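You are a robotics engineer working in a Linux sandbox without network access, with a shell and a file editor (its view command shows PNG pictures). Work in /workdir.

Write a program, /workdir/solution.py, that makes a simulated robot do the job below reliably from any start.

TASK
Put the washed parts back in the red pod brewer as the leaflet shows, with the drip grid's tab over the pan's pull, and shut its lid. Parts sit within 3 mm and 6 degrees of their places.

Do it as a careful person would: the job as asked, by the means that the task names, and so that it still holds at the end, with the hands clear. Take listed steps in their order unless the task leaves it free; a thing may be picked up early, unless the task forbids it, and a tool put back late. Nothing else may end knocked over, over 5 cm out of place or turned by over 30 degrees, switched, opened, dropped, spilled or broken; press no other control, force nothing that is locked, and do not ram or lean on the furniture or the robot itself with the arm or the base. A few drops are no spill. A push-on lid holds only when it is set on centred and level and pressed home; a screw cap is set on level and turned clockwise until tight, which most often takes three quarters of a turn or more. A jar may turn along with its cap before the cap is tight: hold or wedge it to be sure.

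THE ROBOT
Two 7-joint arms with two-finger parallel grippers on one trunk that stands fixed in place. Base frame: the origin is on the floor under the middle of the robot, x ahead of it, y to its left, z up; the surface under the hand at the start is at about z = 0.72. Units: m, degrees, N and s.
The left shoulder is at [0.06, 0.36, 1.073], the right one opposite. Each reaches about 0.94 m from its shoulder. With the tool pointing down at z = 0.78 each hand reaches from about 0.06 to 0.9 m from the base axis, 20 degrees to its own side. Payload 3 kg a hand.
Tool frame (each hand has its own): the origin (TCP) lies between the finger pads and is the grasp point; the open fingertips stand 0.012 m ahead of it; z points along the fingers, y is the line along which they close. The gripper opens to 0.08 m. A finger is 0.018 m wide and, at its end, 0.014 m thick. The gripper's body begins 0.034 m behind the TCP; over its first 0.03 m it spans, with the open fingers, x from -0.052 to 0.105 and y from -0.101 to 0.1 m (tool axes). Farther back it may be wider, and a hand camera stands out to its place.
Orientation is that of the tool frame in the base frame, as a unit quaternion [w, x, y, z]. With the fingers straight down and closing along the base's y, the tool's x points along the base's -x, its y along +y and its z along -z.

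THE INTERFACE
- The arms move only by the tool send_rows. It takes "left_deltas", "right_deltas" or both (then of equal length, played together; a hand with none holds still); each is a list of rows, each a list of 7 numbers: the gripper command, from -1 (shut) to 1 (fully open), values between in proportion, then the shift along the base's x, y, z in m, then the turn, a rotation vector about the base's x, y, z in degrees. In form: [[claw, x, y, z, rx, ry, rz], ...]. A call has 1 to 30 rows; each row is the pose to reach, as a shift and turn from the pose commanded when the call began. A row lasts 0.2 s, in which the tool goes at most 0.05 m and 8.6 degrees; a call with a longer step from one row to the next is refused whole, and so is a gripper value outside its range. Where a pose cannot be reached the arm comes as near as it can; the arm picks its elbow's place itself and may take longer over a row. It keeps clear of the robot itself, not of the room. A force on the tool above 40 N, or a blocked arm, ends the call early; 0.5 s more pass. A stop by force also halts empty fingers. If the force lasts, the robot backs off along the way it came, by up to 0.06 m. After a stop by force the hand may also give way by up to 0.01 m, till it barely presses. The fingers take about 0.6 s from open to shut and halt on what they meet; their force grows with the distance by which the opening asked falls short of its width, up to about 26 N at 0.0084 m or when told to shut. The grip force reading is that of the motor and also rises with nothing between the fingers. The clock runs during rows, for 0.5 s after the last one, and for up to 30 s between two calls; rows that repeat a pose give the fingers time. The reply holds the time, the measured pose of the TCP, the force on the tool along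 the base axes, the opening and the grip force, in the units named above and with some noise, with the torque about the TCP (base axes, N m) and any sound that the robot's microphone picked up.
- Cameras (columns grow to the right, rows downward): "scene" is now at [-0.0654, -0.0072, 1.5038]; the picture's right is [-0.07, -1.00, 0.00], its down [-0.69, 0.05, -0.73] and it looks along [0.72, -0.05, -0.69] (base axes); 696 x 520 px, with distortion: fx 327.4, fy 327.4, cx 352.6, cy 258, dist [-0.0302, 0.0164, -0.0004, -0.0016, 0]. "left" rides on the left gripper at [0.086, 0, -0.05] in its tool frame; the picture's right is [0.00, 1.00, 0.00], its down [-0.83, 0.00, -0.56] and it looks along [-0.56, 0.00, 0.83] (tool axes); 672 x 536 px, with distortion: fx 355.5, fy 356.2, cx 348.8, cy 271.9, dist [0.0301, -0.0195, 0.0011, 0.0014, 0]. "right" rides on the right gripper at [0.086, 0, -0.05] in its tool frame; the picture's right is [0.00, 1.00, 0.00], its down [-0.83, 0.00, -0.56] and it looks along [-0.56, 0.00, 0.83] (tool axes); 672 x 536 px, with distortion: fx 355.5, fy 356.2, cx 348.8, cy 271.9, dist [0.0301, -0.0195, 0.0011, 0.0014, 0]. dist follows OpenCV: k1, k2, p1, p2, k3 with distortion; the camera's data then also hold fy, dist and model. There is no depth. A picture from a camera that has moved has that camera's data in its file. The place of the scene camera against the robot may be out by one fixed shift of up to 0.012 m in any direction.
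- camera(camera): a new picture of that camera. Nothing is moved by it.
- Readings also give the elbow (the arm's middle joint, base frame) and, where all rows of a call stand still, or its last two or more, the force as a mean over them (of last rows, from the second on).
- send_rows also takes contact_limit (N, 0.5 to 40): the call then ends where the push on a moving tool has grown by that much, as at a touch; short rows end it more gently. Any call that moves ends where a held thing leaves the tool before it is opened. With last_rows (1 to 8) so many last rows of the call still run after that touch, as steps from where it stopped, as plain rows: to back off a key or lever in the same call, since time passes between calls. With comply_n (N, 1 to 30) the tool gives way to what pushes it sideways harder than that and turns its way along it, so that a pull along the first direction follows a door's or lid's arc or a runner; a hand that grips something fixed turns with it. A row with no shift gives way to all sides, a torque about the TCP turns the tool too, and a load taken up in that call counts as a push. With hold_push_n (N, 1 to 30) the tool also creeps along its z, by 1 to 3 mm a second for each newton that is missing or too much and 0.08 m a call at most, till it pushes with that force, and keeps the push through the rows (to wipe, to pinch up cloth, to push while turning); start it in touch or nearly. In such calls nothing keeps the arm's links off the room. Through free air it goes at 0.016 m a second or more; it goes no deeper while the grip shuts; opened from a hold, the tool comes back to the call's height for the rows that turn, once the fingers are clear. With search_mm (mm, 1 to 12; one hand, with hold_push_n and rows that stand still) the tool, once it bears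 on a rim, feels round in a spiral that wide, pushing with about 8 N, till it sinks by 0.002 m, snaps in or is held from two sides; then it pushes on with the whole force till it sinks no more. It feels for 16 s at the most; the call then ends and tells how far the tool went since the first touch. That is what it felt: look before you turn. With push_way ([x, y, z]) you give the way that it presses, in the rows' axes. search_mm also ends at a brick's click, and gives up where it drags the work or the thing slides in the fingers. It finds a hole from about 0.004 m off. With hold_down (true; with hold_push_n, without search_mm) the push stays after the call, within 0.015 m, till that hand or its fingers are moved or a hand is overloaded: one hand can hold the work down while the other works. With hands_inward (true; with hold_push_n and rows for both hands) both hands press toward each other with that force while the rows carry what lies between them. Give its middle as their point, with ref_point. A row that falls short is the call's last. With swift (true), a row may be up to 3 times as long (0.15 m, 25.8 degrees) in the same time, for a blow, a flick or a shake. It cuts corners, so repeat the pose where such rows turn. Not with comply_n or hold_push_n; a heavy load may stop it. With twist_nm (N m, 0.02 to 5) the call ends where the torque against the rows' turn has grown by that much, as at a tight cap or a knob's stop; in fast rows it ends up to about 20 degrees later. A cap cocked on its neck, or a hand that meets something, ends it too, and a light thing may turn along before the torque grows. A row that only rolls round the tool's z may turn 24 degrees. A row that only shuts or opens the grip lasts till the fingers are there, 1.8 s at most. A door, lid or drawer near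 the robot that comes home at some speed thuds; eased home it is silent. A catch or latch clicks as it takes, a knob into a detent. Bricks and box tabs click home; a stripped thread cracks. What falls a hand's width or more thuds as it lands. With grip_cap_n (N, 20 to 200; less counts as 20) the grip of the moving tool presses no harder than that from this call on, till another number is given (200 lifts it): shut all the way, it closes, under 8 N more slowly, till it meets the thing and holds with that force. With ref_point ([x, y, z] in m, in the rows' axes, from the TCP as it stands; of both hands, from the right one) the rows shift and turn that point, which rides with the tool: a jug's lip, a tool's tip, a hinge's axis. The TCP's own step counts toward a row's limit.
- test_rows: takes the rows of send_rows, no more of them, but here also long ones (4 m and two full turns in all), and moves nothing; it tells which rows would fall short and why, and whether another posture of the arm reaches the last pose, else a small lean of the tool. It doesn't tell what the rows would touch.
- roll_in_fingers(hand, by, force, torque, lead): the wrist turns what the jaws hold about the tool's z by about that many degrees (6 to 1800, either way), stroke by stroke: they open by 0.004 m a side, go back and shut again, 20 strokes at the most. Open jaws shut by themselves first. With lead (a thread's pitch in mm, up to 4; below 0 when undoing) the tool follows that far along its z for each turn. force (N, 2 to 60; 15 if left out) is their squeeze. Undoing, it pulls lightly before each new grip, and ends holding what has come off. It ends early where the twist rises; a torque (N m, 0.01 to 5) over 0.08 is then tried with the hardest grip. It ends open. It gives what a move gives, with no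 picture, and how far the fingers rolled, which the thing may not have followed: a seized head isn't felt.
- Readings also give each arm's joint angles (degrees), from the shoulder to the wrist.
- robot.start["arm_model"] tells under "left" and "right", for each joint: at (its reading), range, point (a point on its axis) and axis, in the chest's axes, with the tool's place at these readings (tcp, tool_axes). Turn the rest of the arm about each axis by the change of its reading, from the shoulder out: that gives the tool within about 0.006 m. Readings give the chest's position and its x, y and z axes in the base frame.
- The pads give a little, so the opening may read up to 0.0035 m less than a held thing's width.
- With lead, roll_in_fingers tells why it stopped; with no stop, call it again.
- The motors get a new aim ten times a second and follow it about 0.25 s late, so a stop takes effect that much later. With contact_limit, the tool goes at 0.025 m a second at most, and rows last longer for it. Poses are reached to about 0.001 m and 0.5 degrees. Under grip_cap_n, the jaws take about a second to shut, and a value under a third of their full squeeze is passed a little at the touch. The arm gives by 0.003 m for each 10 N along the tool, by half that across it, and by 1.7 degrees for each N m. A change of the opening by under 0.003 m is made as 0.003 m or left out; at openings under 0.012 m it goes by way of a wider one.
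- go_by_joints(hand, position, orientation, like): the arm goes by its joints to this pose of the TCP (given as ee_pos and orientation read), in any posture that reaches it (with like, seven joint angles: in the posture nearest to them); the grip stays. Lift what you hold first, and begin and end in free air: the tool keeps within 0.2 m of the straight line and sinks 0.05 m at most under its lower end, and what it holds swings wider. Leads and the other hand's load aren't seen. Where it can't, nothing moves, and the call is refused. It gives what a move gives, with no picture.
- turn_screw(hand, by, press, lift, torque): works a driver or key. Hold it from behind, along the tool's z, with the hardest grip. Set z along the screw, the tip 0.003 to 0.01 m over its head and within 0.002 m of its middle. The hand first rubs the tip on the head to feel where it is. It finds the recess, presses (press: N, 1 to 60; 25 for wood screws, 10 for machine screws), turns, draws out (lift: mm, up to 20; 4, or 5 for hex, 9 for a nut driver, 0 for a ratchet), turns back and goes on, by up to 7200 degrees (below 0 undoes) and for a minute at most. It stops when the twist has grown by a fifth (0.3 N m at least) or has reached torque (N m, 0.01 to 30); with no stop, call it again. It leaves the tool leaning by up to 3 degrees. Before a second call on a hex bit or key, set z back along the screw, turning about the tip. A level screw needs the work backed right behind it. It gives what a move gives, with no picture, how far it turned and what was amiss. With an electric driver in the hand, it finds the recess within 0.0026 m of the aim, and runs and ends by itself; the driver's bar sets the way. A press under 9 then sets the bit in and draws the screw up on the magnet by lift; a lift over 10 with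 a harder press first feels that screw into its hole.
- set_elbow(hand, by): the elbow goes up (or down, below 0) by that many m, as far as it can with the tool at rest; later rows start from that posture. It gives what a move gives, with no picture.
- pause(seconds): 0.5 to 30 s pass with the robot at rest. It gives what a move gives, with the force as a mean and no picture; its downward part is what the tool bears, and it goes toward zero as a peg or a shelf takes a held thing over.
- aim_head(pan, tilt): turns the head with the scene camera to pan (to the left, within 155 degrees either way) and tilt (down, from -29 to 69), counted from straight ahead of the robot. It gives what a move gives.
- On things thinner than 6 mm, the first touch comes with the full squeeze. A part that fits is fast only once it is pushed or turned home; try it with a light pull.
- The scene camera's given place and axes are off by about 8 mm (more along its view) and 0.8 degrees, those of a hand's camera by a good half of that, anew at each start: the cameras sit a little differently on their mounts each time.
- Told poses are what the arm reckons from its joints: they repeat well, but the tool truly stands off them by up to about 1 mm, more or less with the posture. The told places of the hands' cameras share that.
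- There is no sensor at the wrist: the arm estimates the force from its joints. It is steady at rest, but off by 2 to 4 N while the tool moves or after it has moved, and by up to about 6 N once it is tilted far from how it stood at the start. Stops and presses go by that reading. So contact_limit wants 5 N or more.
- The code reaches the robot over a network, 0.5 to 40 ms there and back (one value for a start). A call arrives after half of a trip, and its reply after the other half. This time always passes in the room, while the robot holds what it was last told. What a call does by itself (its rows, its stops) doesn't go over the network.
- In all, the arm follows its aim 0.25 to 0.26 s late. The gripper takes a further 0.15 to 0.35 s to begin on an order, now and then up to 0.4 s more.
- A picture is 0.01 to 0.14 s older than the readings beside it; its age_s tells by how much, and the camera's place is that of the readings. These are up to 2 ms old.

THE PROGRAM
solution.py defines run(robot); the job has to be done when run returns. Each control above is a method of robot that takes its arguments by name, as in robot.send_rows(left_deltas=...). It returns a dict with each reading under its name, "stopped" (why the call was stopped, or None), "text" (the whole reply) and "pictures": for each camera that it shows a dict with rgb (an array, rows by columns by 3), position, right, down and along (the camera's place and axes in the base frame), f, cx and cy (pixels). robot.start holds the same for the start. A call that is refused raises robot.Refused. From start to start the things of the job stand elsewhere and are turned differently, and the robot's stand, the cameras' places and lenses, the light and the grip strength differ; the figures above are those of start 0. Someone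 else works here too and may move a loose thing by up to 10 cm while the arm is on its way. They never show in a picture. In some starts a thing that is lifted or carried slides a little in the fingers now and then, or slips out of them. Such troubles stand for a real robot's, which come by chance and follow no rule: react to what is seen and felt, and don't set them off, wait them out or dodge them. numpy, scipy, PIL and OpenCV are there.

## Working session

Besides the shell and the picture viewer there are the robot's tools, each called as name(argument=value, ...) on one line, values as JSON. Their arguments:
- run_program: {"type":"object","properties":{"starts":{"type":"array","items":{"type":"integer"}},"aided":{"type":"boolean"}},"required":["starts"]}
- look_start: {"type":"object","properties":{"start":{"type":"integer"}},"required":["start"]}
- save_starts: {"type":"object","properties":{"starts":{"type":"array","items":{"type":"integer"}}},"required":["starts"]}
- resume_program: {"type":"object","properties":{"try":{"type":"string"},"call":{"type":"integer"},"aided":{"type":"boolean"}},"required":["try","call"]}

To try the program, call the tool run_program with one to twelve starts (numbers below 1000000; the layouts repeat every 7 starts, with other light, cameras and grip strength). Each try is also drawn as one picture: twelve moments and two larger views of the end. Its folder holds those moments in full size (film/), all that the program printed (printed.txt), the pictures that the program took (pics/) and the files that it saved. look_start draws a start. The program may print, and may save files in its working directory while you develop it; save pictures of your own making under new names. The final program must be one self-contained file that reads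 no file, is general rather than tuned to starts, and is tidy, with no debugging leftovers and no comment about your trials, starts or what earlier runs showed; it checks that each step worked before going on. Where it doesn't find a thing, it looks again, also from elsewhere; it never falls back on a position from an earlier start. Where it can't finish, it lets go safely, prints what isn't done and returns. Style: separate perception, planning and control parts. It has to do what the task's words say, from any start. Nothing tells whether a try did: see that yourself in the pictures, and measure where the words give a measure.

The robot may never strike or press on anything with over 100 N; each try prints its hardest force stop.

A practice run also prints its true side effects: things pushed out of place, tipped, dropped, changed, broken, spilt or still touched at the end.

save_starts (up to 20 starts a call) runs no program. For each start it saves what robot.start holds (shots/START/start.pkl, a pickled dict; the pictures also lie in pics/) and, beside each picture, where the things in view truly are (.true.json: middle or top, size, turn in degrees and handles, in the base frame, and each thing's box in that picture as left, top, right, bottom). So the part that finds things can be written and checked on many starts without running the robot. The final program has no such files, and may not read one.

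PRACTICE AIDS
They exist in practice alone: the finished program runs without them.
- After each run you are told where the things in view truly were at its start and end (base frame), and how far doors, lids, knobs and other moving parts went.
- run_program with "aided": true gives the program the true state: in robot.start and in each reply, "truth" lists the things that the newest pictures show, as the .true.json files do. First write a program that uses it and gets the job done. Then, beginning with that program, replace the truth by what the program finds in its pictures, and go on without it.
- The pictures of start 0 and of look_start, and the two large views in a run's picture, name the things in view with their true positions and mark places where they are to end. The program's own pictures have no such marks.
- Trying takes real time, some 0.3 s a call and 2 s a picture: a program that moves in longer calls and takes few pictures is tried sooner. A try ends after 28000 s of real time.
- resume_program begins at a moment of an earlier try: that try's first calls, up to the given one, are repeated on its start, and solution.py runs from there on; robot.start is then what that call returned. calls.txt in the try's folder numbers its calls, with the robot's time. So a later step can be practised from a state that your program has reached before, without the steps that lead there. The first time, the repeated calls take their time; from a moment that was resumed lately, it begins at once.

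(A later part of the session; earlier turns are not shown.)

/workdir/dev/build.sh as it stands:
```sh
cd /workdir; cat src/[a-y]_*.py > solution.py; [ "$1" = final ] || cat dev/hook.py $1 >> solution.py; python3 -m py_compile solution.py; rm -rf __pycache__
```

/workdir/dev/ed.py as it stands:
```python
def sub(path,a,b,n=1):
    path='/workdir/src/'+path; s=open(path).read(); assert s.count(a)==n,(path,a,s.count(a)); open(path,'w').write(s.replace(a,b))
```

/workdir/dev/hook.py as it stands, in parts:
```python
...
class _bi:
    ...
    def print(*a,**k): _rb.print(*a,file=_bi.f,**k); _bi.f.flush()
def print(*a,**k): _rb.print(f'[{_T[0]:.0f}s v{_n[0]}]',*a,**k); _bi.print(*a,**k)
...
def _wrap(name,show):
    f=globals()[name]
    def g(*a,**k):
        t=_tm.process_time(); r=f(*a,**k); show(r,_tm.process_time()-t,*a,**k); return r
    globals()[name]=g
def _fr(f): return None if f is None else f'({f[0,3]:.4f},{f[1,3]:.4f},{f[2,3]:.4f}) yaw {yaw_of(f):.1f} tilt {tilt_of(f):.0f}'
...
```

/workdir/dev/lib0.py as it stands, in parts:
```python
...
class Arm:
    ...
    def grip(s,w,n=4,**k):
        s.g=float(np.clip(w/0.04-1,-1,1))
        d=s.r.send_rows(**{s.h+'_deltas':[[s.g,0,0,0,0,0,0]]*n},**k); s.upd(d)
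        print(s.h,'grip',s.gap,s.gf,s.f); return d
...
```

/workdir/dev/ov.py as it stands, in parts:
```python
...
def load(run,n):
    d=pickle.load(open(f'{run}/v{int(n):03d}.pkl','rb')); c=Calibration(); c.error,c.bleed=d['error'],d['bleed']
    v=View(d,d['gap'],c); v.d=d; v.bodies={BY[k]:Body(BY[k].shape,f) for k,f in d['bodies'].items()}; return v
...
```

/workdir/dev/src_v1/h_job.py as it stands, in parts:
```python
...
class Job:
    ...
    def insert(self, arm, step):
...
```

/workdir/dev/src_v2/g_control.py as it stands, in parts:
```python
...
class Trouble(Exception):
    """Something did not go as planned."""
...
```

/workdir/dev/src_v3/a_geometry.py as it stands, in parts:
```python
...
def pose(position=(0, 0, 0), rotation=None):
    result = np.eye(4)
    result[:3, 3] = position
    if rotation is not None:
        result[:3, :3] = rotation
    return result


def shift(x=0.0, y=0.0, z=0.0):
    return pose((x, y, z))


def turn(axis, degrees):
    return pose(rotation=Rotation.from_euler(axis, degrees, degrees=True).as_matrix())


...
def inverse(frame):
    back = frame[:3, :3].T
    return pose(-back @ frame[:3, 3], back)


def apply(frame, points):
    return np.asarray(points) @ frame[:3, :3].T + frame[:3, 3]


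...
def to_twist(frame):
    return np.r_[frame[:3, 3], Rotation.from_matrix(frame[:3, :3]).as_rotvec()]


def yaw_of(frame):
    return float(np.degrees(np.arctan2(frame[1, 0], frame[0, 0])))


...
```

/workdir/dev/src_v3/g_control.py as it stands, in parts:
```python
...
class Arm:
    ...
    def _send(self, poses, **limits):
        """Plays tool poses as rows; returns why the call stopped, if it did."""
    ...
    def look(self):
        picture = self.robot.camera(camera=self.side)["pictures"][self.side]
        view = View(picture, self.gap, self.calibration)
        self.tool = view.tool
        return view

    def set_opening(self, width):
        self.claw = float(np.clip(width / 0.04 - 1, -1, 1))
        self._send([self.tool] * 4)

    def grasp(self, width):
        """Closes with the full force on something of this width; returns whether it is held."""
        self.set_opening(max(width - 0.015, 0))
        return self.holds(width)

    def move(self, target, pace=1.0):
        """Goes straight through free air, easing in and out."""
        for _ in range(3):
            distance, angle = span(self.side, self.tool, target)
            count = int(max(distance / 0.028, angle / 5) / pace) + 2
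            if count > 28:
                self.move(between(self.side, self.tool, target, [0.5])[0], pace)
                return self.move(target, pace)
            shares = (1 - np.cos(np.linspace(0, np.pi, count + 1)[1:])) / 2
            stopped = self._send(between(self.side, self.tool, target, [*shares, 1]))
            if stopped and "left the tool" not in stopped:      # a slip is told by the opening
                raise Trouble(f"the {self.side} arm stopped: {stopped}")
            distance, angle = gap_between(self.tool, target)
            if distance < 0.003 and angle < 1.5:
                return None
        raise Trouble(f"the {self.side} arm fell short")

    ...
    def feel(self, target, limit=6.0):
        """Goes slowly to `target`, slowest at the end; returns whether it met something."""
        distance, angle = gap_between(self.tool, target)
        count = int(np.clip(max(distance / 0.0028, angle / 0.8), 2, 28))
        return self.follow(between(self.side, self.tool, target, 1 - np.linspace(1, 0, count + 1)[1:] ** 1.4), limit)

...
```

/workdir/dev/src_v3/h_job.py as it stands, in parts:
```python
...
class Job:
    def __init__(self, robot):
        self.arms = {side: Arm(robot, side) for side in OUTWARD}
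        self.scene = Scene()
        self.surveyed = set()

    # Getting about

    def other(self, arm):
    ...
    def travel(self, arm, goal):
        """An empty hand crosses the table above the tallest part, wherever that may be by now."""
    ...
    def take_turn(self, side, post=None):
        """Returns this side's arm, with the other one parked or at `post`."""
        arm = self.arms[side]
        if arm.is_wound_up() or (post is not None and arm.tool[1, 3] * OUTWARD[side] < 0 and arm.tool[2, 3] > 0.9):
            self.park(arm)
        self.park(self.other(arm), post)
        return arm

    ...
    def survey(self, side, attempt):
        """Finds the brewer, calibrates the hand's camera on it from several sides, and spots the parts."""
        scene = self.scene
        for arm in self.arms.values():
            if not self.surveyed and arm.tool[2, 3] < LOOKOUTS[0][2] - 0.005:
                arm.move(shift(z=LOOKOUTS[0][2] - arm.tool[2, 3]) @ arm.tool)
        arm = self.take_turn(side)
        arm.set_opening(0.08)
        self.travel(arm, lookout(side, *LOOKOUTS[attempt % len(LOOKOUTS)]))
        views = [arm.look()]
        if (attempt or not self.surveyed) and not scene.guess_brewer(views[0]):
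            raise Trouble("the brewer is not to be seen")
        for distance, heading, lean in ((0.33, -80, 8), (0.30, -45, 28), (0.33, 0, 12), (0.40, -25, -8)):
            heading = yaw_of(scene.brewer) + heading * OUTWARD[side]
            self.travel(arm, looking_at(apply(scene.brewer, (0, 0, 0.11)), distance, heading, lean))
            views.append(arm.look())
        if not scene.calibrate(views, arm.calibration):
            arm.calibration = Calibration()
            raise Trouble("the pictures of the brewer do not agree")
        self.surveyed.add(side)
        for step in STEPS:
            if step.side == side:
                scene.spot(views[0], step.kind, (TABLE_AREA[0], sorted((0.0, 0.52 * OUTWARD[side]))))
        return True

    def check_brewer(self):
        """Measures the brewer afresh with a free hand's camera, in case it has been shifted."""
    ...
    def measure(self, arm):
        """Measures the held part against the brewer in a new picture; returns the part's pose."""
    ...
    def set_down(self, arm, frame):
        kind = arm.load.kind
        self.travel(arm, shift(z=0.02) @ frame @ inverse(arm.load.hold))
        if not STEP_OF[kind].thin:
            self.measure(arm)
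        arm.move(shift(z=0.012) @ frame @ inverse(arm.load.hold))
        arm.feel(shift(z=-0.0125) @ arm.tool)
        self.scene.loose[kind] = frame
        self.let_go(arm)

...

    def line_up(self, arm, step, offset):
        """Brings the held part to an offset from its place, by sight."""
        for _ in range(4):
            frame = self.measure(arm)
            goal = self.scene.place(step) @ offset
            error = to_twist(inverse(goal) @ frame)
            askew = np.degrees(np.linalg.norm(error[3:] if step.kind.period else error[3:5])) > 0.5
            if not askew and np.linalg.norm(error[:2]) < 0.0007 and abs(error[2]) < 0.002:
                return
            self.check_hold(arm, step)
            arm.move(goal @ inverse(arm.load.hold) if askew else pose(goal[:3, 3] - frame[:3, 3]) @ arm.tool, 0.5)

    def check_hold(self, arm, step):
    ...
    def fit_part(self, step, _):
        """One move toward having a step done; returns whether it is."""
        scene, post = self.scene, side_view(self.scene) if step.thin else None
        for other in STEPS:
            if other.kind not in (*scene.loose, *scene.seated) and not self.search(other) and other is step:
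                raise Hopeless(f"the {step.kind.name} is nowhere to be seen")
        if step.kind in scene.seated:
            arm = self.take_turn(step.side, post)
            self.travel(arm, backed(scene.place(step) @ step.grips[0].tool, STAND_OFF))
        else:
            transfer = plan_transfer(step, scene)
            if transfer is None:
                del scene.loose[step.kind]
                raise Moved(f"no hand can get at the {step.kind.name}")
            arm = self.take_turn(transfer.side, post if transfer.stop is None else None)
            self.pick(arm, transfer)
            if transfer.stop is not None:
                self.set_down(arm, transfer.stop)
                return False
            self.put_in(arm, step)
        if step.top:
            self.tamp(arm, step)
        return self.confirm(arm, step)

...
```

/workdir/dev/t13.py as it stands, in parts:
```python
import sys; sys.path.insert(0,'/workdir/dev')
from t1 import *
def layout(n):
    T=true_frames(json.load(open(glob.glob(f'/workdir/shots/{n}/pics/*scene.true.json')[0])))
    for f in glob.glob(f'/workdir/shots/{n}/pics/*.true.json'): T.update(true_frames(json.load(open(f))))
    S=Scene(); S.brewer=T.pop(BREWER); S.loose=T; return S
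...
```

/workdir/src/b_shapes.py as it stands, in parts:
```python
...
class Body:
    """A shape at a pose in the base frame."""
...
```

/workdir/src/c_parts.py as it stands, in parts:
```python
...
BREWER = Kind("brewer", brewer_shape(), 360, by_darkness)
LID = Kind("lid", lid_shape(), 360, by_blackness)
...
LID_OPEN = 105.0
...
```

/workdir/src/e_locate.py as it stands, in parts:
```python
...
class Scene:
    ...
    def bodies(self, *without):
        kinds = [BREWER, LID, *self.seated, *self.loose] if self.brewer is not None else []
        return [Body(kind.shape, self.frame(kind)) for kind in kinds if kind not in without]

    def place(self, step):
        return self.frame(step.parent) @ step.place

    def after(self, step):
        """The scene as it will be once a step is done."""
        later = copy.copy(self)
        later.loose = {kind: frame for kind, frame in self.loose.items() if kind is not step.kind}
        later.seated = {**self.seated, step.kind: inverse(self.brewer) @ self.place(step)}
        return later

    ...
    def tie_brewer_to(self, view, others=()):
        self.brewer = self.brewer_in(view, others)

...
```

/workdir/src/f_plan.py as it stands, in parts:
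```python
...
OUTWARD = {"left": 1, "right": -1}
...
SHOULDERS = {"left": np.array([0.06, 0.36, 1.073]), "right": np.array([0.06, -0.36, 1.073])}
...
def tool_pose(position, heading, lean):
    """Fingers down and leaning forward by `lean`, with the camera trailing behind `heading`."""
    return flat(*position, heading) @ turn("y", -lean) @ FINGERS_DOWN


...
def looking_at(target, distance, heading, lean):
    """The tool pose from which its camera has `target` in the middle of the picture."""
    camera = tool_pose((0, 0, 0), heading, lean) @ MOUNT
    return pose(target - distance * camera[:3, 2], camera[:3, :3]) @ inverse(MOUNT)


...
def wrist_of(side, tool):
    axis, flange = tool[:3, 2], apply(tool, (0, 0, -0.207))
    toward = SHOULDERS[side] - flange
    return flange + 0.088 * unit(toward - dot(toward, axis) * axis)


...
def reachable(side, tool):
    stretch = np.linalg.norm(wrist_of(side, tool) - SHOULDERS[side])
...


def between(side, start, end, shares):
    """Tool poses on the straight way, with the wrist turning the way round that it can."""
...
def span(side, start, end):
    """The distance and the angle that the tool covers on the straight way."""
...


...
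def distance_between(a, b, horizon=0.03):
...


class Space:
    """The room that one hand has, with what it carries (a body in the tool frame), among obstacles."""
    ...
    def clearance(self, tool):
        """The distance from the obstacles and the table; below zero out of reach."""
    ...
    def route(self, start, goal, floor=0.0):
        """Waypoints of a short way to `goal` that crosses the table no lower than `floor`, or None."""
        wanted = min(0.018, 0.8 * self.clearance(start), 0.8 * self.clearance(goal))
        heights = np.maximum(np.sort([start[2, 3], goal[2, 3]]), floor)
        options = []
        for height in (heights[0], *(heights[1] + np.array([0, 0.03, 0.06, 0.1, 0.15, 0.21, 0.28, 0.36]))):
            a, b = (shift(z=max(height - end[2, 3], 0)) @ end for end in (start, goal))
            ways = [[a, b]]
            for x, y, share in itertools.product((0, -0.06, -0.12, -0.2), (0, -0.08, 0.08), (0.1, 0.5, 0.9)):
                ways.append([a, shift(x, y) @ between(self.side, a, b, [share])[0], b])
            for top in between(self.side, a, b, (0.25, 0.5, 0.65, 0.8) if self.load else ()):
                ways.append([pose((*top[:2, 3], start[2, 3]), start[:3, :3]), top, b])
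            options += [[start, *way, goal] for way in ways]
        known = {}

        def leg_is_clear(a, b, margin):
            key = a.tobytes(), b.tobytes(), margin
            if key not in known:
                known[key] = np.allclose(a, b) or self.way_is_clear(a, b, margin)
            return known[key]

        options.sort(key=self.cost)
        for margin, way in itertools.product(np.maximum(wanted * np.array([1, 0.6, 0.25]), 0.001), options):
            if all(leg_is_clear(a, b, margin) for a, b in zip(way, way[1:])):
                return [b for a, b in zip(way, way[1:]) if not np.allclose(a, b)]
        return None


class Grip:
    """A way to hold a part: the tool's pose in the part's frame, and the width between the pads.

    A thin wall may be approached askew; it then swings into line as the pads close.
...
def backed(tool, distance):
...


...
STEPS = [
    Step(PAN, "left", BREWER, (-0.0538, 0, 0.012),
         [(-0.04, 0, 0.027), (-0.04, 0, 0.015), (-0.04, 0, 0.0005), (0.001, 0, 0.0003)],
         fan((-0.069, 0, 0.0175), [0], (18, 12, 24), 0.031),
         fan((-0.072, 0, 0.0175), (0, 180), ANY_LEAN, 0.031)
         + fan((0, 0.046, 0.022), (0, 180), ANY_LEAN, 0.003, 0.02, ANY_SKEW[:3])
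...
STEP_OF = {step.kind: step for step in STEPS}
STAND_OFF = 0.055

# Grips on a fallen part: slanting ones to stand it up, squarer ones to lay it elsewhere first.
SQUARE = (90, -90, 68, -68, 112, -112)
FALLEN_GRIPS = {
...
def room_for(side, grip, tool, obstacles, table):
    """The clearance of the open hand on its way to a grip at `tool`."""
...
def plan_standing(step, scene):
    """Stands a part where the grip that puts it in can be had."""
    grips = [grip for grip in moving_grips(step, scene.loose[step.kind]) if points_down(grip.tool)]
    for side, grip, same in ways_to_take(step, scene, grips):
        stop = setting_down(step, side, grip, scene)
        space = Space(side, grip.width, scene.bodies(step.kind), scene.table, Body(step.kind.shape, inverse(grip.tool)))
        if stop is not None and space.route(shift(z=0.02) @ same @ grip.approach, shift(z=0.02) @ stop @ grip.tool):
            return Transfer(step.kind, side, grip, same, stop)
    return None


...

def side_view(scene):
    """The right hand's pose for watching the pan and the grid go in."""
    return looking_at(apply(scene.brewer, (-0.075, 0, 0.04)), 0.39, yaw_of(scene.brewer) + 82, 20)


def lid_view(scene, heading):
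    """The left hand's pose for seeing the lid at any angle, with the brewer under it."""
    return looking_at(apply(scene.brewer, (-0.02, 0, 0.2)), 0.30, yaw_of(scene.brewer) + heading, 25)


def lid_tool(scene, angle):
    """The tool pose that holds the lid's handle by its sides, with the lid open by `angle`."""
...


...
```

```bash
cd /workdir; python3 - <<'E'
import sys; sys.path.insert(0,'/workdir/dev')
from ed import sub
sub('g_control.py','''        """Goes straight through free air, easing in and out."""
        for _ in range(3):
''','''        """Goes straight through free air, easing in and out; backs off from anything that it runs into."""
        start = self.tool
        for _ in range(3):
''')
sub('g_control.py','''                return None
        raise Trouble(f"the {self.side} arm fell short")
''','''                return None
            if np.linalg.norm(self.force) > 12:
                self._send(between(self.side, self.tool, start, [0.015 / max(span(self.side, self.tool, start)[0], 0.015)] * 2))
                raise Trouble(f"the {self.side} arm ran into something")
        raise Trouble(f"the {self.side} arm fell short")
''')
sub('h_job.py','''        self.travel(arm, shift(z=0.02) @ frame @ inverse(arm.load.hold))
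        if not STEP_OF[kind].thin:
            self.measure(arm)
        arm.move(shift(z=0.012) @ frame @ inverse(arm.load.hold))
        arm.feel(shift(z=-0.0125) @ arm.tool)
''','''        self.travel(arm, shift(z=HOVER) @ frame @ inverse(arm.load.hold))
        if not STEP_OF[kind].thin:
            self.measure(arm)
            arm.move(shift(z=HOVER) @ frame @ inverse(arm.load.hold), 0.5)
        if not arm.feel(shift(z=0.01) @ frame @ inverse(arm.load.hold)):
            arm.feel(shift(z=-0.0005) @ frame @ inverse(arm.load.hold))
''')
sub('f_plan.py','STAND_OFF = 0.055\n','STAND_OFF = 0.055\nHOVER = 0.03\nRAIL = Grip(tool_pose((-0.083, -0.0512, 0.028), 0, 27), 0.0044, 0.018)\n')
sub('f_plan.py','shift(z=0.02) @ stop @ grip.tool','shift(z=HOVER) @ stop @ grip.tool')
sub('h_job.py','''            arm.move(goal @ inverse(arm.load.hold) if askew else pose(goal[:3, 3] - frame[:3, 3]) @ arm.tool, 0.5)
''','''            before = arm.tool
            if arm.feel(goal @ inverse(arm.load.hold) if askew else pose(goal[:3, 3] - frame[:3, 3]) @ before, 10):
                arm.move(before, 0.3)
                raise Trouble(f"the {step.kind.name} met something on its way in")
''')
sub('f_plan.py','''def side_view(scene):
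''','''def is_within_reach(scene, brewer, spare):
    """Whether the hands could do every step with the brewer at this pose, or `spare` farther off."""
    scene = copy.copy(scene)
    scene.brewer = shift(x=spare) @ brewer
    for step in STEPS:
        tools = [scene.place(step) @ offset @ step.grips[0].tool for offset in step.way]
        if not all(reachable(step.side, tool) for tool in (*tools, backed(tools[-1], STAND_OFF))):
            return False
        scene = scene.after(step)
    return reachable("left", lid_tool(scene, LID_OPEN))


def plan_drawing(scene):
    """Where to draw a brewer that stands out of reach, within 4 cm and 12 degrees; None if it stays."""
    if is_within_reach(scene, scene.brewer, 0.005):
        return None
    obstacles, middle = scene.bodies(BREWER, LID), scene.brewer @ pose(BREWER.middle)
    for spare, (distance, yaw), heading in itertools.product(
            (0.015, 0.005, 0), ((0.02, 0), (0.03, -3), (0.04, -6), (0.04, -12)), (0, 20, -20)):
        goal = turn("z", heading) @ shift(x=-distance) @ turn("z", -heading) @ middle @ turn("z", yaw) @ pose(-BREWER.middle)
        if (is_within_reach(scene, goal, spare)
                and all(distance_between(Body(BREWER.shape, goal), b) > 0.008 for b in obstacles)
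                and all(room_for("right", RAIL, frame @ RAIL.tool, obstacles, scene.table) > 0.004
                        for frame in (scene.brewer, goal))):
            return goal
    return None


def vantage(side, scene, point, distance, heading, lean):
    """A pose for looking at a point of the brewer, brought round toward the robot as far as the reach demands."""
    options = [looking_at(apply(scene.brewer, point), distance, (yaw_of(scene.brewer) + heading) * (1 - s), lean + 25 * s)
               for s in np.linspace(0, 1, 11)]
    return next((tool for tool in options if reachable(side, tool)), options[-1])


def side_view(scene):
''')
sub('f_plan.py','looking_at(apply(scene.brewer, (-0.075, 0, 0.04)), 0.39, yaw_of(scene.brewer) + 82, 20)','vantage("right", scene, (-0.075, 0, 0.04), 0.39, 82, 20)')
sub('f_plan.py','looking_at(apply(scene.brewer, (-0.02, 0, 0.2)), 0.30, yaw_of(scene.brewer) + heading, 25)','vantage("left", scene, (-0.02, 0, 0.2), 0.30, heading, 25)')
sub('h_job.py','''            heading = yaw_of(scene.brewer) + heading * OUTWARD[side]
            self.travel(arm, looking_at(apply(scene.brewer, (0, 0, 0.11)), distance, heading, lean))
''','''            self.travel(arm, vantage(side, scene, (0, 0, 0.11), distance, heading * OUTWARD[side], lean))
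''')
sub('h_job.py','''        self.surveyed = set()

''','''        self.surveyed = set()
        self.has_drawn_brewer = False

''')
sub('h_job.py','''    def line_up(self, arm, step, offset):
''','''    def draw_brewer(self, goal):
        """Pulls the brewer a little nearer by one of its rails."""
        arm, scene = self.take_turn("right"), self.scene
        arm.set_opening(RAIL.opening)
        self.travel(arm, backed(scene.brewer @ RAIL.tool, STAND_OFF))
        scene.tie_brewer_to(arm.look())
        try:
            arm.move(backed(scene.brewer @ RAIL.tool, 0.028))
            if arm.feel(scene.brewer @ RAIL.tool) or not arm.grasp(RAIL.width):
                raise Trouble("the fingers missed the brewer's rail")
            self.has_drawn_brewer = True
            arm.feel(goal @ RAIL.tool, 30)
            scene.brewer = goal
        finally:
            arm.set_opening(RAIL.opening)
            arm.move(backed(arm.tool, STAND_OFF), 0.5)
        self.check_brewer()

    def line_up(self, arm, step, offset):
''')
sub('h_job.py','''        scene, post = self.scene, side_view(self.scene) if step.thin else None
''','''        scene = self.scene
        nearer = None if scene.seated or self.has_drawn_brewer else plan_drawing(scene)
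        if nearer is not None:
            self.draw_brewer(nearer)
        post = side_view(scene) if step.thin else None
''')
E
cat > dev/t15.py <<'E'
import sys; sys.path.insert(0,'/workdir/dev')
from t13 import *
for n in range(7):
    S=layout(n); B=S.brewer.copy(); print('layout',n,B[:3,3].round(3),round(yaw_of(B),1),'margin',max(s for s in np.arange(0,.15,.002) if is_within_reach(S,B,s)))
    for dx,dy,a in [(.05,0,0),(.1,0,0),(.1,0,4),(.09,.04,3),(.07,.07,0),(.07,-.07,0),(0,.1,0),(0,-.1,0)]:
        S.brewer=shift(dx,dy)@B@turn('z',a); t=time.time()
        if min(distance_between(Body(BREWER.shape,S.brewer),b) for b in S.bodies(BREWER,LID))<0.003: continue
        g=plan_drawing(S); t=time.time()-t
        bad=[f'{side}{i}' for side in OUTWARD for i,(d,h,l) in enumerate(((0.33, -80, 8), (0.30, -45, 28), (0.33, 0, 12), (0.40, -25, -8))) if Space(side,.08,S.bodies(),S.table).clearance(vantage(side,S,(0,0,.11),d,h*OUTWARD[side],l))<.01]
        if not is_within_reach(S,S.brewer,.005) or bad: print('  ',dx,dy,a,None if g is None else (to_twist(inverse(S.brewer)@g)*F).round()[[0,1,5]],bad,'room %.4f'%room_for('right',RAIL,S.brewer@RAIL.tool,S.bodies(),S.table),'%.1fs'%t)
E
python3 dev/t15.py
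```

```text
layout 0 [ 0.7  -0.01  0.72] 15.0 margin 0.024
   0.05 0 0 [-35.  10.  -6.] [] room 0.0012 0.1s
   0.1 0 0 None [] room 0.0010 0.1s
   0.1 0 4 None [] room -0.0076 0.1s
   0.09 0.04 3 None [] room 0.0012 0.1s
layout 1 [0.73 0.01 0.72] -6.0 margin 0.052000000000000005
   0.05 0 0 [-20.  -2.   0.] [] room 0.0012 0.0s
   0.1 0 0 [-32.  -5. -12.] [] room 0.0012 0.1s
   0.1 0 4 [-32.  -2. -12.] [] room 0.0012 0.1s
   0.09 0.04 3 [-32.  -3. -12.] [] room 0.0012 0.1s
   0.07 -0.07 0 [-35.   9.  -6.] [] room 0.0012 0.1s
layout 2 [ 0.69 -0.04  0.72] -12.0 margin 0.108
layout 3 [ 0.7  -0.05  0.72] -8.0 margin 0.08600000000000001
   0.1 0 0 [-28.  -4.  -3.] [] room 0.0012 0.0s
   0.1 0 4 [-28.  -2.  -3.] [] room 0.0012 0.0s
   0.09 0.04 3 [-20.  -2.   0.] [] room 0.0012 0.0s
layout 4 [ 0.71 -0.    0.72] 12.0 margin 0.03
   0.05 0 0 [-27.   6.  -3.] [] room 0.0012 0.0s
   0.1 0 0 None [] room 0.0012 0.1s
   0.1 0 4 None [] room 0.0012 0.1s
   0.09 0.04 3 None [] room 0.0012 0.1s
layout 5 [ 0.69 -0.01  0.72] 16.0 margin 0.032
   0.05 0 0 [-27.   8.  -3.] [] room 0.0012 0.0s
   0.1 0 0 None [] room 0.0012 0.1s
   0.1 0 4 None [] room 0.0012 0.1s
   0.09 0.04 3 None [] room 0.0012 0.1s
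   0.07 -0.07 0 [-27.   8.  -3.] [] room 0.0012 0.1s
layout 6 [ 0.67 -0.03  0.72] 19.0 margin 0.052000000000000005
   0.05 0 0 [-19.   7.   0.] [] room 0.0012 0.0s
   0.1 0 0 [-30.  12. -12.] [] room 0.0012 0.1s
   0.1 0 4 [-29.  15. -12.] [] room 0.0012 0.1s
   0.09 0.04 3 [-30.  14. -12.] [] room 0.0012 0.1s
   0.07 0.07 0 None [] room 0.0012 0.2s
   0.07 -0.07 0 None [] room 0.0012 0.6s
```

```bash
cd /workdir; cat > dev/x1.py <<'E'
import sys; sys.path.insert(0,'/workdir/dev')
from t13 import *
for n in (0,5,6):
  for dx,dy in ((.1,0),(.07,.07),(.07,-.07)):
    S=layout(n); S.brewer=shift(dx,dy)@S.brewer; out=[]
    st_=lambda side,t:round(np.linalg.norm(wrist_of(side,t)-SHOULDERS[side])*1e3)
    for st in STEPS:
        tools=[S.place(st)@o@st.grips[0].tool for o in st.way]; tools.append(backed(tools[-1],STAND_OFF))
        out.append((st.kind.name[-6:],max(st_(st.side,t) for t in tools),min(st_(st.side,t) for t in tools))); S=S.after(st)
    print(n,dx,dy,out,st_('left',lid_tool(S,105)))
E
python3 dev/x1.py; sed -i 's/((0.02, 0), (0.03, -3), (0.04, -6), (0.04, -12))/((0.02, 0), (0.03, -3), (0.04, -6), (0.04, -12), (0.042, -20))/; s/within 4 cm and 12 degrees; None/by less than 5 cm and 30 degrees; None/' src/f_plan.py; python3 dev/t15.py | grep -E 'None|layout|-20.\]'
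```

```text
0 0.1 0 [('ip pan', 631, 600), ('p grid', 629, 600), ('r tank', 714, 711), ('filter', 782, 762), (' cover', 767, 763), ('holder', 687, 676)] 716
0 0.07 0.07 [('ip pan', 568, 536), ('p grid', 567, 535), ('r tank', 705, 704), ('filter', 775, 754), (' cover', 757, 754), ('holder', 628, 616)] 659
0 0.07 -0.07 [('ip pan', 650, 624), ('p grid', 648, 622), ('r tank', 670, 666), ('filter', 739, 717), (' cover', 725, 719), ('holder', 700, 690)] 727
5 0.1 0 [('ip pan', 625, 595), ('p grid', 623, 595), ('r tank', 707, 705), ('filter', 776, 755), (' cover', 761, 756), ('holder', 680, 669)] 708
5 0.07 0.07 [('ip pan', 562, 531), ('p grid', 560, 530), ('r tank', 699, 698), ('filter', 769, 748), (' cover', 751, 748), ('holder', 620, 609)] 651
5 0.07 -0.07 [('ip pan', 645, 620), ('p grid', 643, 618), ('r tank', 664, 660), ('filter', 733, 710), (' cover', 719, 712), ('holder', 693, 684)] 719
6 0.1 0 [('ip pan', 631, 605), ('p grid', 628, 603), ('r tank', 689, 685), ('filter', 757, 735), (' cover', 743, 737), ('holder', 678, 669)] 704
6 0.07 0.07 [('ip pan', 566, 538), ('p grid', 563, 536), ('r tank', 679, 676), ('filter', 748, 727), (' cover', 732, 728), ('holder', 617, 606)] 644
6 0.07 -0.07 [('ip pan', 655, 633), ('p grid', 652, 631), ('r tank', 647, 642), ('filter', 715, 691), (' cover', 702, 694), ('holder', 696, 687)] 719
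layout 0 [ 0.7  -0.01  0.72] 15.0 margin 0.024
   0.1 0 0 None [] room 0.0010 0.2s
   0.1 0 4 None [] room -0.0076 0.2s
   0.09 0.04 3 [-30.  -4. -20.] [] room 0.0012 0.2s
layout 1 [0.73 0.01 0.72] -6.0 margin 0.052000000000000005
   0.1 0 4 [-30.  -4. -20.] [] room 0.0012 0.1s
   0.09 0.04 3 [-30.  -4. -20.] [] room 0.0012 0.1s
layout 2 [ 0.69 -0.04  0.72] -12.0 margin 0.108
layout 3 [ 0.7  -0.05  0.72] -8.0 margin 0.08600000000000001
layout 4 [ 0.71 -0.    0.72] 12.0 margin 0.03
   0.1 0 0 [-29.   7. -20.] [] room 0.0012 0.1s
   0.1 0 4 [-30.  -5. -20.] [] room 0.0012 0.1s
   0.09 0.04 3 [-30.  -6. -20.] [] room 0.0012 0.1s
layout 5 [ 0.69 -0.01  0.72] 16.0 margin 0.032
   0.1 0 0 [-28.   9. -20.] [] room 0.0012 0.1s
   0.1 0 4 [-27.  12. -20.] [] room 0.0012 0.1s
   0.09 0.04 3 [-27.  12. -20.] [] room 0.0012 0.1s
layout 6 [ 0.67 -0.03  0.72] 19.0 margin 0.052000000000000005
   0.1 0 4 [-26.  14. -20.] [] room 0.0012 0.1s
   0.09 0.04 3 [-27.  14. -20.] [] room 0.0012 0.1s
   0.07 0.07 0 None [] room 0.0012 0.2s
   0.07 -0.07 0 None [] room 0.0012 0.8s
```

```bash
cd /workdir; cat >> dev/hook.py <<'E'
_wrap('plan_drawing',lambda r,t,scene: r is not None and _bi.print('DRAW',_fr(scene.brewer),'->',_fr(r)))
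E
bash dev/build.sh
```

```text
(no output)
```

run_program(starts=[40,32,38,15], aided=true)

```text
start 40: the program ran to its end; ended at 469 s after 245 calls; force stops 0; side effects: none; picture: runs/024_start40/film.png
truly, at the start (base frame, m): red pod brewer middle [0.704, -0.041, 0.833], turned -74.0 degrees; pod holder middle [0.632, 0.13, 0.752], turned -78.0 degrees; slim water tank middle [0.868, -0.406, 0.8], turned -82.0 degrees; water filter middle [0.666, -0.281, 0.793], turned -121.0 degrees; tank cover middle [0.775, -0.283, 0.733], turned -26.0 degrees; black drip pan middle [0.648, 0.262, 0.733], turned -104.0 degrees; drip grid middle [0.83, 0.17, 0.73], turned -73.0 degrees; red pod brewer lid middle [0.723, 0.002, 0.992], turned to 105.0 degrees (shut 0.0, open 105.0)
truly, at the end (base frame, m): red pod brewer middle [0.701, -0.041, 0.833], turned -74.0 degrees; slim water tank middle [0.756, -0.085, 0.812], turned -74.0 degrees; water filter middle [0.756, -0.085, 0.809], turned -61.0 degrees; tank cover middle [0.755, -0.085, 0.898], turned 106.0 degrees; black drip pan middle [0.627, -0.024, 0.745], turned -74.0 degrees; drip grid middle [0.64, -0.021, 0.762], turned -74.0 degrees; red pod brewer lid middle [0.656, -0.016, 0.939], turned to -0.0 degrees (shut 0.0, open 105.0)
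truly, parts that move: red pod brewer lid turns from 0 (shut) to 105 (open) degrees: 105 at the start, 0 to 105 on the way, -0 at the end
[309s v47] Setback: the tank cover slipped out of the fingers.
[463s v63] All parts are in place and the lid is shut.

start 32: the program ran to its end; ended at 512 s after 267 calls; force stops 0; side effects: none; picture: runs/024_start32/film.png
truly, at the start (base frame, m): red pod brewer middle [0.714, -0.038, 0.833], turned -78.0 degrees; pod holder middle [0.733, 0.121, 0.752], turned -91.0 degrees; slim water tank middle [0.835, -0.437, 0.8], turned -80.0 degrees; water filter middle [0.717, -0.214, 0.793], turned -69.0 degrees; tank cover middle [0.915, -0.229, 0.733], turned -3.0 degrees; black drip pan middle [0.679, 0.223, 0.733], turned -91.0 degrees; drip grid middle [0.84, 0.257, 0.73], turned -65.0 degrees; red pod brewer lid middle [0.736, 0.004, 0.992], turned to 105.0 degrees (shut 0.0, open 105.0)
truly, at the end (base frame, m): red pod brewer middle [0.713, -0.038, 0.833], turned -78.0 degrees; slim water tank middle [0.765, -0.086, 0.812], turned -78.0 degrees; water filter middle [0.765, -0.086, 0.809], turned -15.0 degrees; tank cover middle [0.764, -0.087, 0.898], turned -77.0 degrees; black drip pan middle [0.641, -0.018, 0.745], turned -78.0 degrees; drip grid middle [0.654, -0.016, 0.762], turned -78.0 degrees; red pod brewer lid middle [0.67, -0.011, 0.939], turned to -0.0 degrees (shut 0.0, open 105.0)
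truly, parts that move: red pod brewer lid turns from 0 (shut) to 105 (open) degrees: 105 at the start, 0 to 105 on the way, -0 at the end
[92s v12] Setback: the drip pan slipped out of the fingers.
[327s v49] Setback: the tank cover slipped out of the fingers.
[407s v59] Setback: the pod holder slipped out of the fingers.
[508s v70] All parts are in place and the lid is shut.

start 38: the program ran to its end; ended at 460 s after 250 calls; force stops 0; side effects: none; picture: runs/024_start38/film.png
truly, at the start (base frame, m): red pod brewer middle [0.695, -0.084, 0.833], turned -98.0 degrees; pod holder middle [0.621, 0.108, 0.752], turned -101.0 degrees; slim water tank middle [0.725, -0.427, 0.8], turned -71.0 degrees; water filter middle [0.663, -0.326, 0.793], turned -111.0 degrees; tank cover middle [0.839, -0.3, 0.733], turned 5.0 degrees; black drip pan middle [0.764, 0.122, 0.733], turned -104.0 degrees; drip grid middle [0.894, 0.28, 0.73], turned -85.0 degrees; red pod brewer lid middle [0.73, -0.053, 0.992], turned to 105.0 degrees (shut 0.0, open 105.0)
truly, at the end (base frame, m): red pod brewer middle [0.69, -0.082, 0.833], turned -98.0 degrees; slim water tank middle [0.723, -0.145, 0.812], turned -98.0 degrees; water filter middle [0.723, -0.145, 0.809], turned -74.0 degrees; tank cover middle [0.723, -0.144, 0.898], turned -98.0 degrees; black drip pan middle [0.629, -0.037, 0.745], turned -98.0 degrees; drip grid middle [0.643, -0.038, 0.762], turned -98.0 degrees; red pod brewer lid middle [0.659, -0.041, 0.939], turned to -0.0 degrees (shut 0.0, open 105.0)
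truly, parts that move: red pod brewer lid turns from 0 (shut) to 105 (open) degrees: 105 at the start, -0 to 105 on the way, -0 at the end
[273s v48] Setback: the fingers missed the tank cover.
[278s v49] Setback: the tank cover has been moved.
[454s v68] All parts are in place and the lid is shut.

start 15: the program ran to its end; ended at 405 s after 221 calls; force stops 0; side effects: none; picture: runs/024_start15/film.png
truly, at the start (base frame, m): red pod brewer middle [0.728, -0.026, 0.833], turned -96.0 degrees; pod holder middle [0.601, 0.131, 0.752], turned -106.0 degrees; slim water tank middle [0.862, -0.385, 0.8], turned -93.0 degrees; water filter middle [0.625, -0.242, 0.793], turned -53.0 degrees; tank cover middle [0.739, -0.252, 0.733], turned 19.0 degrees; black drip pan middle [0.672, 0.265, 0.733], turned -47.0 degrees; drip grid middle [0.841, 0.191, 0.73], turned -114.0 degrees; red pod brewer lid middle [0.762, 0.007, 0.992], turned to 105.0 degrees (shut 0.0, open 105.0)
truly, at the end (base frame, m): red pod brewer middle [0.725, -0.024, 0.833], turned -96.0 degrees; slim water tank middle [0.759, -0.086, 0.812], turned -96.0 degrees; water filter middle [0.759, -0.086, 0.809], turned -17.0 degrees; tank cover middle [0.758, -0.086, 0.898], turned 84.0 degrees; black drip pan middle [0.663, 0.019, 0.745], turned -96.0 degrees; drip grid middle [0.676, 0.018, 0.762], turned -96.0 degrees; red pod brewer lid middle [0.692, 0.015, 0.939], turned to -0.0 degrees (shut 0.0, open 105.0)
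truly, parts that move: red pod brewer lid turns from 0 (shut) to 105 (open) degrees: 105 at the start, -0 to 105 on the way, -0 at the end
[400s v59] All parts are in place and the lid is shut.
```

resume_program(try="023_start40", call=16, aided=true)

```text
start 40: the program ran to its end; ended at 596 s after 281 calls; force stops 0; side effects: none; picture: runs/025_start40/film.png
truly, at the start (base frame, m): red pod brewer middle [0.704, -0.041, 0.833], turned -74.0 degrees; pod holder middle [0.632, 0.13, 0.752], turned -78.0 degrees; slim water tank middle [0.868, -0.406, 0.8], turned -82.0 degrees; water filter middle [0.666, -0.281, 0.793], turned -121.0 degrees; tank cover middle [0.775, -0.283, 0.733], turned -26.0 degrees; black drip pan middle [0.648, 0.262, 0.733], turned -104.0 degrees; drip grid middle [0.83, 0.17, 0.73], turned -73.0 degrees; red pod brewer lid middle [0.723, 0.002, 0.992], turned to 105.0 degrees (shut 0.0, open 105.0)
truly, at the end (base frame, m): red pod brewer middle [0.751, 0.001, 0.833], turned -96.0 degrees; slim water tank middle [0.786, -0.06, 0.812], turned -96.0 degrees; water filter middle [0.786, -0.061, 0.809], turned -82.0 degrees; tank cover middle [0.786, -0.06, 0.898], turned 85.0 degrees; black drip pan middle [0.689, 0.043, 0.745], turned -96.0 degrees; drip grid middle [0.702, 0.042, 0.762], turned -96.0 degrees; red pod brewer lid middle [0.718, 0.04, 0.939], turned to 0.0 degrees (shut 0.0, open 105.0)
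truly, parts that move: red pod brewer lid turns from 0 (shut) to 105 (open) degrees: 105 at the start, -0 to 105 on the way, 0 at the end
[489s v61] Setback: the pod holder slipped out of the fingers.
[590s v71] All parts are in place and the lid is shut.
```

```bash
cd /workdir; head -40 runs/025_start40/log.txt | cut -c1-220; grep -n "def draw_brewer" -A18 src/h_job.py
```

```text
[v1 t=41] find brewer 0.79 (0.7819,0.0351,0.7198) yaw 12.9 tilt 0 1.9s
[v2 t=48] [v3 t=52] [v4 t=55] [v5 t=58] calib True [0.88, 0.85, 0.87, 0.94, 0.96] [-3.34 -1.53 -0.93 -0.46 -0.2   0.19] 0.24
find water tank 0.98 (0.8654,-0.4058,0.7202) yaw 7.3 tilt 0 1.8s
find water filter 0.84 (0.6655,-0.2808,0.7200) yaw 0.0 tilt 0 0.5s
find water filter 0.22 (0.7974,-0.2961,0.7383) yaw -6.6 tilt 93 3.7s
find tank cover 1.00 (0.7734,-0.2827,0.7201) yaw 63.7 tilt 0 1.3s
[v6 t=74] [v7 t=79] [v8 t=82] [v9 t=86] [v10 t=89] calib True [0.93, 0.96, 0.95, 0.94, 0.99] [-3.12 -0.62 -6.72  0.05  0.47  0.01] 0.24
find drip pan 0.99 (0.6598,0.2594,0.7200) yaw -13.8 tilt 0 3.1s
find drip grid 0.96 (0.8297,0.1705,0.7201) yaw 17.1 tilt 0 4.9s
find pod holder 0.96 (0.6325,0.1300,0.7198) yaw -0.4 tilt 0 0.7s
DRAW (0.7860,0.0311,0.7202) yaw 12.7 tilt 0 -> (0.7565,0.0317,0.7202) yaw -7.3 tilt 0
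[v11 t=137] (brewer 0.82 [-0.7  0.  -0. ])   feel False [-0.9  0.8  2.6] short [0.  0.3 0.1]
  gap 0.0049 33.0
  feel False [2.8 0.9 0.5] short [ 0.8  1.2 -0.2]
[v12 t=156] track True 0.88 (0.7557,0.0352,0.7200) yaw -5.8 tilt 0

PLAN drip pan at (0.6598,0.2594,0.7200) yaw -13.8 tilt 0: ('pod holder', 'left', 'w 0.051 heading -0 lean 0 stop', '(0.7957,0.4152,0.7200) yaw 0.0 tilt 0') 2.5s
[v13 t=167] follow pod holder True 1.00 [ 0.   0.3 -0.1 -0.4]
[v14 t=169] follow pod holder True 1.00 [-0.5 -0.2  0.4  0. ]
  feel False [0.7 0.9 0.3] short [-0.2  0.1  0.3]
  gap 0.0492 33.2
[v15 t=185] (brewer 0.00 [0. 0. 0.]) held 0.99 hold [-0.6 -0.   0.4  0.4 -0.1 -0.2] at [  36.4  381.5 -118.4   -0.3   -0.5    6. ] ERR [-0.5 -0.3  0.1] tilt 0.0/0
  feel False [ 0.6 -0.3 -0.1] short [ 0.5 -0.7  0.3]
  feel False [1.  0.  0.8] short [0.4 0.4 0.7]

PLAN drip pan at (0.6598,0.2594,0.7200) yaw -13.8 tilt 0: ('drip pan', 'left', 'w 0.031 heading -14 lean 18 stop', None) 0.6s
[v16 t=204] follow drip pan True 0.99 [ 0.1  0.3  0.  -0.1]
[v17 t=206] follow drip pan True 0.93 [0.4 0.  0.3 0.1]
  feel False [ 0.5  1.1 -0.2] short [-0.3  0.2  0.8]
  gap 0.0319 32.8
TRY drip pan
[v18 t=218] (brewer 0.84 [ 0.9 -0.3  0.1]) held 0.96 hold [ 0.8  0.   0.8 -0.1  0.3 -0. ] at [-41.6  -0.4  26.9  -0.1   0.2  -0.1] ERR [-1.6 -0.2 -0.3] tilt 0.2/0
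  feel False [ 0.1  0.2 -1.1] short [ 0.4 -0.4 -0.1]
[v19 t=220] (brewer 0.86 [ 0.8 -0.3  0.1]) held 0.96 hold [ 0.8  0.   0.8 -0.1  0.3 -0. ] at [-39.5  -0.3  14.9  -0.1   0.2  -0.1] ERR [-1.5  0.6 -0.3] tilt 0.2/0
  feel False [ 0.4  0.6 -0.3] short [ 0.   0.2 -0.1]
[v20 t=222] (brewer 0.85 [ 0.8 -0.3  0.1]) held 0.90 hold [ 0.8  0.   0.8 -0.1  0.3 -0. ] at [-40.1   0.1   0.2  -0.1   0.2  -0.1] ERR [-1.   0.1 -0. ] tilt 0.2/0
  feel False [-3.6  1.4 -0.3] short [-1.1  0.3 -0.1]
[v21 t=225] (brewer 0.86 [ 0.8 -0.3  0.1]) held 0.94 hold [ 0.8  0.   0.8 -0.1  0.3 -0. ] at [-0.   0.1  0.3  0.1 -0.1 -0. ] ERR [-1.3  0.  -0. ] tilt 0.1/0
[v22 t=228] (brewer 0.40 [0. 0. 0.]) [v23 t=228] (brewer 0.86 [ 0.8 -0.3  0.1]) placed drip pan 0.93 [ 0.1 -0.4  0.3 -0.1 -0.2 -0.5] ERR [-1.2 -0.4 -0. ] tilt 0.2/0
placed drip pan 0.91 [ 0.1 -0.1  0.  -0.  -0.  -0.2] ERR [-1.2 -0.2 -0.3] tilt 0.0/0
195:    def draw_brewer(self, goal):
196-        """Pulls the brewer a little nearer by one of its rails."""
197-        arm, scene = self.take_turn("right"), self.scene
198-        arm.set_opening(RAIL.opening)
199-        self.travel(arm, backed(scene.brewer @ RAIL.tool, STAND_OFF))
200-        scene.tie_brewer_to(arm.look())
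201-        try:
202-            arm.move(backed(scene.brewer @ RAIL.tool, 0.028))
203-            if arm.feel(scene.brewer @ RAIL.tool) or not arm.grasp(RAIL.width):
204-                raise Trouble("the fingers missed the brewer's rail")
205-            self.has_drawn_brewer = True
206-            arm.feel(goal @ RAIL.tool, 30)
207-            scene.brewer = goal
208-        finally:
209-            arm.set_opening(RAIL.opening)
210-            arm.move(backed(arm.tool, STAND_OFF), 0.5)
211-        self.check_brewer()
212-
213-    def line_up(self, arm, step, offset):
```

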